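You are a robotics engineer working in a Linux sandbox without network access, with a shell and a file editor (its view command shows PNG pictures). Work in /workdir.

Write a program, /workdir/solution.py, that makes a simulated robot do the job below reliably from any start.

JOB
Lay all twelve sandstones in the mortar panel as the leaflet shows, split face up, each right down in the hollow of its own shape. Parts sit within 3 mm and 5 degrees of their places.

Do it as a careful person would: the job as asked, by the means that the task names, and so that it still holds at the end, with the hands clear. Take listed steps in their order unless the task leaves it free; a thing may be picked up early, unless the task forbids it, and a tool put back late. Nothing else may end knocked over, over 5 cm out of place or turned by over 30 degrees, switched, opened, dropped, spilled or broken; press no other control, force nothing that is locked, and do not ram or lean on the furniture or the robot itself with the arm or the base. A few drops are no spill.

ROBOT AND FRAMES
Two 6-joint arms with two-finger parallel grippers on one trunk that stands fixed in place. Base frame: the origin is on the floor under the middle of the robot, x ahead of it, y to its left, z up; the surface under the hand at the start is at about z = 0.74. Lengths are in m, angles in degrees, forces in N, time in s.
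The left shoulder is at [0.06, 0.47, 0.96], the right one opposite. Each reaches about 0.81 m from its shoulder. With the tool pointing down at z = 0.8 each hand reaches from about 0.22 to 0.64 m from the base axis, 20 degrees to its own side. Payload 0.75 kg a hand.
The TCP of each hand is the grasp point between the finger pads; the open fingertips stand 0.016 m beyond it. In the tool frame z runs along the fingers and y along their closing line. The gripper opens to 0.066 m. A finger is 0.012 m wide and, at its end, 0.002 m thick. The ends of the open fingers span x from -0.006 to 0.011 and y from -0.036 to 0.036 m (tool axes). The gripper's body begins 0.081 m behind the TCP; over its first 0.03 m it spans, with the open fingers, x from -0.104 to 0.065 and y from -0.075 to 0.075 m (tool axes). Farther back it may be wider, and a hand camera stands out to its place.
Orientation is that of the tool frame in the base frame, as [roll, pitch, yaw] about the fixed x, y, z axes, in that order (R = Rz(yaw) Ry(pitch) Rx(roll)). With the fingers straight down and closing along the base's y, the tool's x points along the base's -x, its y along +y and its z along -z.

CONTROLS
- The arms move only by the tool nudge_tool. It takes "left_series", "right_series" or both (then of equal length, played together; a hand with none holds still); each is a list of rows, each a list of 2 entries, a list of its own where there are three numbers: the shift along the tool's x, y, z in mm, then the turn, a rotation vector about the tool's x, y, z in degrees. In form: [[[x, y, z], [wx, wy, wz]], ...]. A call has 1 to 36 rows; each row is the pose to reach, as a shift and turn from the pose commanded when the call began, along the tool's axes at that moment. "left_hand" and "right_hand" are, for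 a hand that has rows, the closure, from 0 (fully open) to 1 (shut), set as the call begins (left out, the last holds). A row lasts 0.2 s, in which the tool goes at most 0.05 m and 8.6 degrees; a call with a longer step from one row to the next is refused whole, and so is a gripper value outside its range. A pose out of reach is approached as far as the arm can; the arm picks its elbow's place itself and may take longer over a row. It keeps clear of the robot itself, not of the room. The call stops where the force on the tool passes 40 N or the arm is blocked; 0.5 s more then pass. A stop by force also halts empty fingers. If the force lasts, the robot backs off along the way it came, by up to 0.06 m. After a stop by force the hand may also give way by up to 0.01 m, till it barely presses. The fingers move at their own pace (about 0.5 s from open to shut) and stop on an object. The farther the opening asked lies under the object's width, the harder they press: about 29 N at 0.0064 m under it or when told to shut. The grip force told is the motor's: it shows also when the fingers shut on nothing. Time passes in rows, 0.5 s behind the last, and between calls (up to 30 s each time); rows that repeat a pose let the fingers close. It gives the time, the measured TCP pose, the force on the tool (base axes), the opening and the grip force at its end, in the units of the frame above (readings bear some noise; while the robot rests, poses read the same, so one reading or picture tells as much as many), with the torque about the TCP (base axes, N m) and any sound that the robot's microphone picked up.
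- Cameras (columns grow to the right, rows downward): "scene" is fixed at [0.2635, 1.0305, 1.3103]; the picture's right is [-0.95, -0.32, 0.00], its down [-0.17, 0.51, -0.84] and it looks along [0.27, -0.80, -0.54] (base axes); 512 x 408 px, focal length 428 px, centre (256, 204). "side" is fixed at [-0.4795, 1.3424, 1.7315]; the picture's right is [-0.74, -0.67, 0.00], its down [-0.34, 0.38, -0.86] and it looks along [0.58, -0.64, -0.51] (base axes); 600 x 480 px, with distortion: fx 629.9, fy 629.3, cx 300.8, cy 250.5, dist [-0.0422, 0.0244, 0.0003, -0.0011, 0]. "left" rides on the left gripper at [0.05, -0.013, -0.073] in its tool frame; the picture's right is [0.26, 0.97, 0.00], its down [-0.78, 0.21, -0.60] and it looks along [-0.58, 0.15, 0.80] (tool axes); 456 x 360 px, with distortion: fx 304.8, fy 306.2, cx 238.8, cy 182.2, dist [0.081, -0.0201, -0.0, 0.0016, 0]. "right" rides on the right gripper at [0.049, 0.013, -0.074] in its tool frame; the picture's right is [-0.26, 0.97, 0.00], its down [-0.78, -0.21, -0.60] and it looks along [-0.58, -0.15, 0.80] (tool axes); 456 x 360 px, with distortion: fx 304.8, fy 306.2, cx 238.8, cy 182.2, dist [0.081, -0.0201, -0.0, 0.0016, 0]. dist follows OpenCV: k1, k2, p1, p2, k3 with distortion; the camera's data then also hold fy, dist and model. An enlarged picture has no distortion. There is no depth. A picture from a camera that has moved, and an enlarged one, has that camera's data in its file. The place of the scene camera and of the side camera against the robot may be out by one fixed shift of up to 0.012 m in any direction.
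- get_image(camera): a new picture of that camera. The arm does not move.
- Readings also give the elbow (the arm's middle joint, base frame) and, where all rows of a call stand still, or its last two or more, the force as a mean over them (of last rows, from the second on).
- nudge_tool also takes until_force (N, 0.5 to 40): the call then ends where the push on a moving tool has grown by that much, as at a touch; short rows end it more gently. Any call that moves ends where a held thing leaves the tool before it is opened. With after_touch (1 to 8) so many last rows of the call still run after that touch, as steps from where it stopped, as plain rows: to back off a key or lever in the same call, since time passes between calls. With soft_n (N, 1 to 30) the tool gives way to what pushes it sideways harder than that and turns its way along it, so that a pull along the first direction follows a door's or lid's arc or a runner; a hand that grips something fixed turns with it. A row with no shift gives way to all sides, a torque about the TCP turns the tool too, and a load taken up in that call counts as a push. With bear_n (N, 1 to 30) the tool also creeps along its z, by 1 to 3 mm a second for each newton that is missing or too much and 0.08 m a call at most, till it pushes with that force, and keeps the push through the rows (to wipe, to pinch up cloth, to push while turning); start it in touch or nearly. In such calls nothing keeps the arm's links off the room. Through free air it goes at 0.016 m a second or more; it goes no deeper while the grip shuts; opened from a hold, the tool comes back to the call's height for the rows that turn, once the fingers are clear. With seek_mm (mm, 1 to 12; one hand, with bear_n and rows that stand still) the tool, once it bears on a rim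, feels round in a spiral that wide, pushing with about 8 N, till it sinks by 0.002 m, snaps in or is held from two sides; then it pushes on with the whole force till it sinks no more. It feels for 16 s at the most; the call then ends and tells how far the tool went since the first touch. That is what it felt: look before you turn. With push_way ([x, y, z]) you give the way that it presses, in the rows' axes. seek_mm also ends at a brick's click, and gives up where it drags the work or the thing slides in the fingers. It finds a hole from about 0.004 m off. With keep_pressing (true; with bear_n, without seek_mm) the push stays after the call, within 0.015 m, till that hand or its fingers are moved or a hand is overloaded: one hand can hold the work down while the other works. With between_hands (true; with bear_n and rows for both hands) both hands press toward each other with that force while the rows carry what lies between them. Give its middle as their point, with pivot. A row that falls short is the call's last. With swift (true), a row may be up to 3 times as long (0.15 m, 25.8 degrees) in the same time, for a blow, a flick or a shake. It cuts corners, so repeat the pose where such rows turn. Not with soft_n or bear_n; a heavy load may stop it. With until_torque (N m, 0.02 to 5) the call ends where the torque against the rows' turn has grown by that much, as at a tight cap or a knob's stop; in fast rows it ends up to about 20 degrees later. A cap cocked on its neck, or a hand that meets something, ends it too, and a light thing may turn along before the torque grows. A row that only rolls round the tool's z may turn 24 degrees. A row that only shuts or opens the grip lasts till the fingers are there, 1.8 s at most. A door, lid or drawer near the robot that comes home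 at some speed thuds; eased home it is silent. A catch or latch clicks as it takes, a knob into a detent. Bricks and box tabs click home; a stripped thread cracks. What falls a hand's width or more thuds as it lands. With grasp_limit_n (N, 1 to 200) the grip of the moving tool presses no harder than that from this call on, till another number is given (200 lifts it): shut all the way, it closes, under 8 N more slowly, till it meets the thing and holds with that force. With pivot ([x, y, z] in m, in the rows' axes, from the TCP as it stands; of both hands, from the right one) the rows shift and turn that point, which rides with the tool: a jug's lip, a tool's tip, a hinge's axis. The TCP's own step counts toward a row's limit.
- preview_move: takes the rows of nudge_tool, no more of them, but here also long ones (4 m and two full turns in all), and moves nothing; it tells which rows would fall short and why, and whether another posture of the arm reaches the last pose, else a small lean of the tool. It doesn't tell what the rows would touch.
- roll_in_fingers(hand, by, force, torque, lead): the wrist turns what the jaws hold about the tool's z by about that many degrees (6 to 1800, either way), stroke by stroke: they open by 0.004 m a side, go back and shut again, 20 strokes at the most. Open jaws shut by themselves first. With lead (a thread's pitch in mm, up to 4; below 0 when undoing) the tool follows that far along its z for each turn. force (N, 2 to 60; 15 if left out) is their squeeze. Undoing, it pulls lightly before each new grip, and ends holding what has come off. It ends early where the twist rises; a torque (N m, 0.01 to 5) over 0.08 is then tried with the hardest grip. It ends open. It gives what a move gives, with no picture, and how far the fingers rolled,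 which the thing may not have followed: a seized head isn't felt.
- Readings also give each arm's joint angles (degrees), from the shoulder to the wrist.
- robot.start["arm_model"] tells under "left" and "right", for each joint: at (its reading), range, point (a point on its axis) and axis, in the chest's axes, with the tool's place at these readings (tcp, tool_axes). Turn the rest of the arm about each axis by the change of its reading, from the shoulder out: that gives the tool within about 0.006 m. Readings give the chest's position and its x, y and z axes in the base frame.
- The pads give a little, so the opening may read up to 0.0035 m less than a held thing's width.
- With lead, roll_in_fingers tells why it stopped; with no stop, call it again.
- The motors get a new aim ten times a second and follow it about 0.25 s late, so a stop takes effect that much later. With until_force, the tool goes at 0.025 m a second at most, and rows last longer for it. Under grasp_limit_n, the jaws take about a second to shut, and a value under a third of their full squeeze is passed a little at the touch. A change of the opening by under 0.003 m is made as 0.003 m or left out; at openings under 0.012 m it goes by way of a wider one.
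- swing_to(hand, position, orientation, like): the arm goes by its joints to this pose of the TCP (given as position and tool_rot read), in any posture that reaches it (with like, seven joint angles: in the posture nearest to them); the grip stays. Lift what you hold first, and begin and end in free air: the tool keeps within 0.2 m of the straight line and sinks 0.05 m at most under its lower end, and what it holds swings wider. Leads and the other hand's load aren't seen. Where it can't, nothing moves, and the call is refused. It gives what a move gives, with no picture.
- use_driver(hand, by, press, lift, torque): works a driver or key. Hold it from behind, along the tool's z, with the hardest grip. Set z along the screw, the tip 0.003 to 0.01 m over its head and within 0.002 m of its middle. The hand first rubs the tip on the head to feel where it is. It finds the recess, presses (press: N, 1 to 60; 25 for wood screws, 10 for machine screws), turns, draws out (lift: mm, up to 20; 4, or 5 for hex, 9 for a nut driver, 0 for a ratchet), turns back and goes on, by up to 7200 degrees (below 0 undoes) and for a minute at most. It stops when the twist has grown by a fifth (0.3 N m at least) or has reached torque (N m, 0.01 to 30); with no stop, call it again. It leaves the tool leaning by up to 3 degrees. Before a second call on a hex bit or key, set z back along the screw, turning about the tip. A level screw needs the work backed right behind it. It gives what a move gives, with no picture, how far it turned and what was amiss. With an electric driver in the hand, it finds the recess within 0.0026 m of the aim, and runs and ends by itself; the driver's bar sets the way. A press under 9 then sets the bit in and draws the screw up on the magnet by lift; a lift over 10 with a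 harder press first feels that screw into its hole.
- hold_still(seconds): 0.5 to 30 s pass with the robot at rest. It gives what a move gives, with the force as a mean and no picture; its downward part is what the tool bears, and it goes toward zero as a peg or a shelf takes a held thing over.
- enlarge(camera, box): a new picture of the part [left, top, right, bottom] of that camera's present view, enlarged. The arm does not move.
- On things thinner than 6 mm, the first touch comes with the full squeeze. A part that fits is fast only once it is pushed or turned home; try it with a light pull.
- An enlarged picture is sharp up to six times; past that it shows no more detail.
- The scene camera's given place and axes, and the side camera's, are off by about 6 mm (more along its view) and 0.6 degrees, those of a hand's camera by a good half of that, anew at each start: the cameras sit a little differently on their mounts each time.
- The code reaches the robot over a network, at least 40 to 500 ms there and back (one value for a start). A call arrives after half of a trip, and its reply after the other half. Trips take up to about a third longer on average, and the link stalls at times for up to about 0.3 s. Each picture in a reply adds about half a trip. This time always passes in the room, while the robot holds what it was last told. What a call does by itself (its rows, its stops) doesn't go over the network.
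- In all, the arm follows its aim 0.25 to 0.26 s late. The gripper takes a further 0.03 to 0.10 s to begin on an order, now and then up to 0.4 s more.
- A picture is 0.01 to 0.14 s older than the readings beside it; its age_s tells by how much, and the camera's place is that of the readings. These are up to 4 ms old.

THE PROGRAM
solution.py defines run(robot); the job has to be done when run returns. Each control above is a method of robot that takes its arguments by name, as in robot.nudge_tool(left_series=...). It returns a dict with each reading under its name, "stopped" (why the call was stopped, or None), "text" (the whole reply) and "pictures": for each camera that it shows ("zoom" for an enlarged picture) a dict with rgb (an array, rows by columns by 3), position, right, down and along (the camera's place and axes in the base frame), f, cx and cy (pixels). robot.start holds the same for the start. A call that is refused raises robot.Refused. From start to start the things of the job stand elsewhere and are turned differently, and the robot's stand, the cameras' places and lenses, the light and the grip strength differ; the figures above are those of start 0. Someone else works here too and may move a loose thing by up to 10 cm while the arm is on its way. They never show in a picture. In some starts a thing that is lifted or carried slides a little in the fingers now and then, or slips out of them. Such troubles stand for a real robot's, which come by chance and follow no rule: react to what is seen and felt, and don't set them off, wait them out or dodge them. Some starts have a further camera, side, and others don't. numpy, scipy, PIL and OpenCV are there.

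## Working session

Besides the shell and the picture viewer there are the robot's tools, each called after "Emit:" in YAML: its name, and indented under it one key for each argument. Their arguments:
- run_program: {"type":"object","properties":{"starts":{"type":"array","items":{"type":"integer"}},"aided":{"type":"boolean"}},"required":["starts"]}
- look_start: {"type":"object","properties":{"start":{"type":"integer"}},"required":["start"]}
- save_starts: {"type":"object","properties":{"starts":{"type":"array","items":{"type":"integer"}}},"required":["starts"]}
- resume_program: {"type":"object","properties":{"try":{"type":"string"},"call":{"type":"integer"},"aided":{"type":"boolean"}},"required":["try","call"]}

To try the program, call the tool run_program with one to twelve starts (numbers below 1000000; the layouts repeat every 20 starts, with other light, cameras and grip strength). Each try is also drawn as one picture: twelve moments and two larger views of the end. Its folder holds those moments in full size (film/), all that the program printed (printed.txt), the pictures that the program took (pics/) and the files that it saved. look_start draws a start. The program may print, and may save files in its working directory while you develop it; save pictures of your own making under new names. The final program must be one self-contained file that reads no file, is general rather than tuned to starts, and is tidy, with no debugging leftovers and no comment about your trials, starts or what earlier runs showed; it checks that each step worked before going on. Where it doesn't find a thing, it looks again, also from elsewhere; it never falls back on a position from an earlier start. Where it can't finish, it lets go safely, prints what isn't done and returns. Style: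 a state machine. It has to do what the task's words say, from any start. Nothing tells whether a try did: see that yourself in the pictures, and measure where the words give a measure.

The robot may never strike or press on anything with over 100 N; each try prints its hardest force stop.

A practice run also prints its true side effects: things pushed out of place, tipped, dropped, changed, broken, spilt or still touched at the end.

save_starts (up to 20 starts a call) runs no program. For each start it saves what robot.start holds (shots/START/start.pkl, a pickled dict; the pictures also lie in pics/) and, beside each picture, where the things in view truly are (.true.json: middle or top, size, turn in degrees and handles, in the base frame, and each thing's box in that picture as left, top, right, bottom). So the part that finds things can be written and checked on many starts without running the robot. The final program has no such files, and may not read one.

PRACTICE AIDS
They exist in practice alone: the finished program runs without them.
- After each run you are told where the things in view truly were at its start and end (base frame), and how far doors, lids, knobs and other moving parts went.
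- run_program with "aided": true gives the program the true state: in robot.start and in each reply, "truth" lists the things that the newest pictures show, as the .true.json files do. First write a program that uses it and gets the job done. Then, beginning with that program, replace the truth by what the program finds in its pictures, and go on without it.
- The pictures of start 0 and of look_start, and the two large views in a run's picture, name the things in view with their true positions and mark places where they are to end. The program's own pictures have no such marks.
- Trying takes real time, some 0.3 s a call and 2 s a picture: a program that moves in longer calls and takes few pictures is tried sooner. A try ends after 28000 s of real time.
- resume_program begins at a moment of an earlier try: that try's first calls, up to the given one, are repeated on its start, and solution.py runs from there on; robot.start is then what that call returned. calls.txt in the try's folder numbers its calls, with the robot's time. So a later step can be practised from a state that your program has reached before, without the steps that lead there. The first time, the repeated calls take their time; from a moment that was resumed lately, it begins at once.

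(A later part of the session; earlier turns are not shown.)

View /workdir/runs/042_start113/film.png

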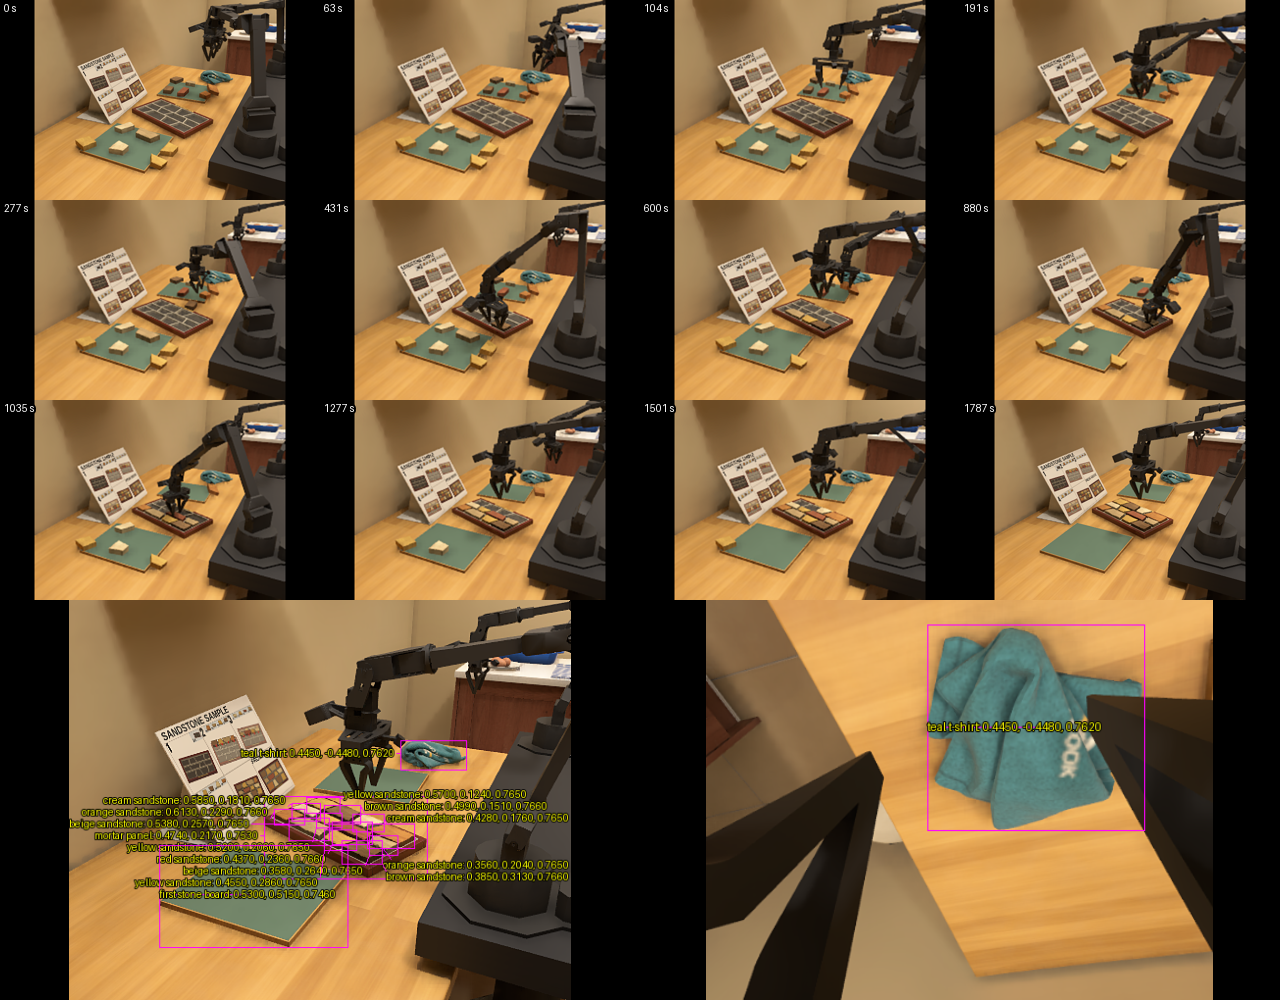

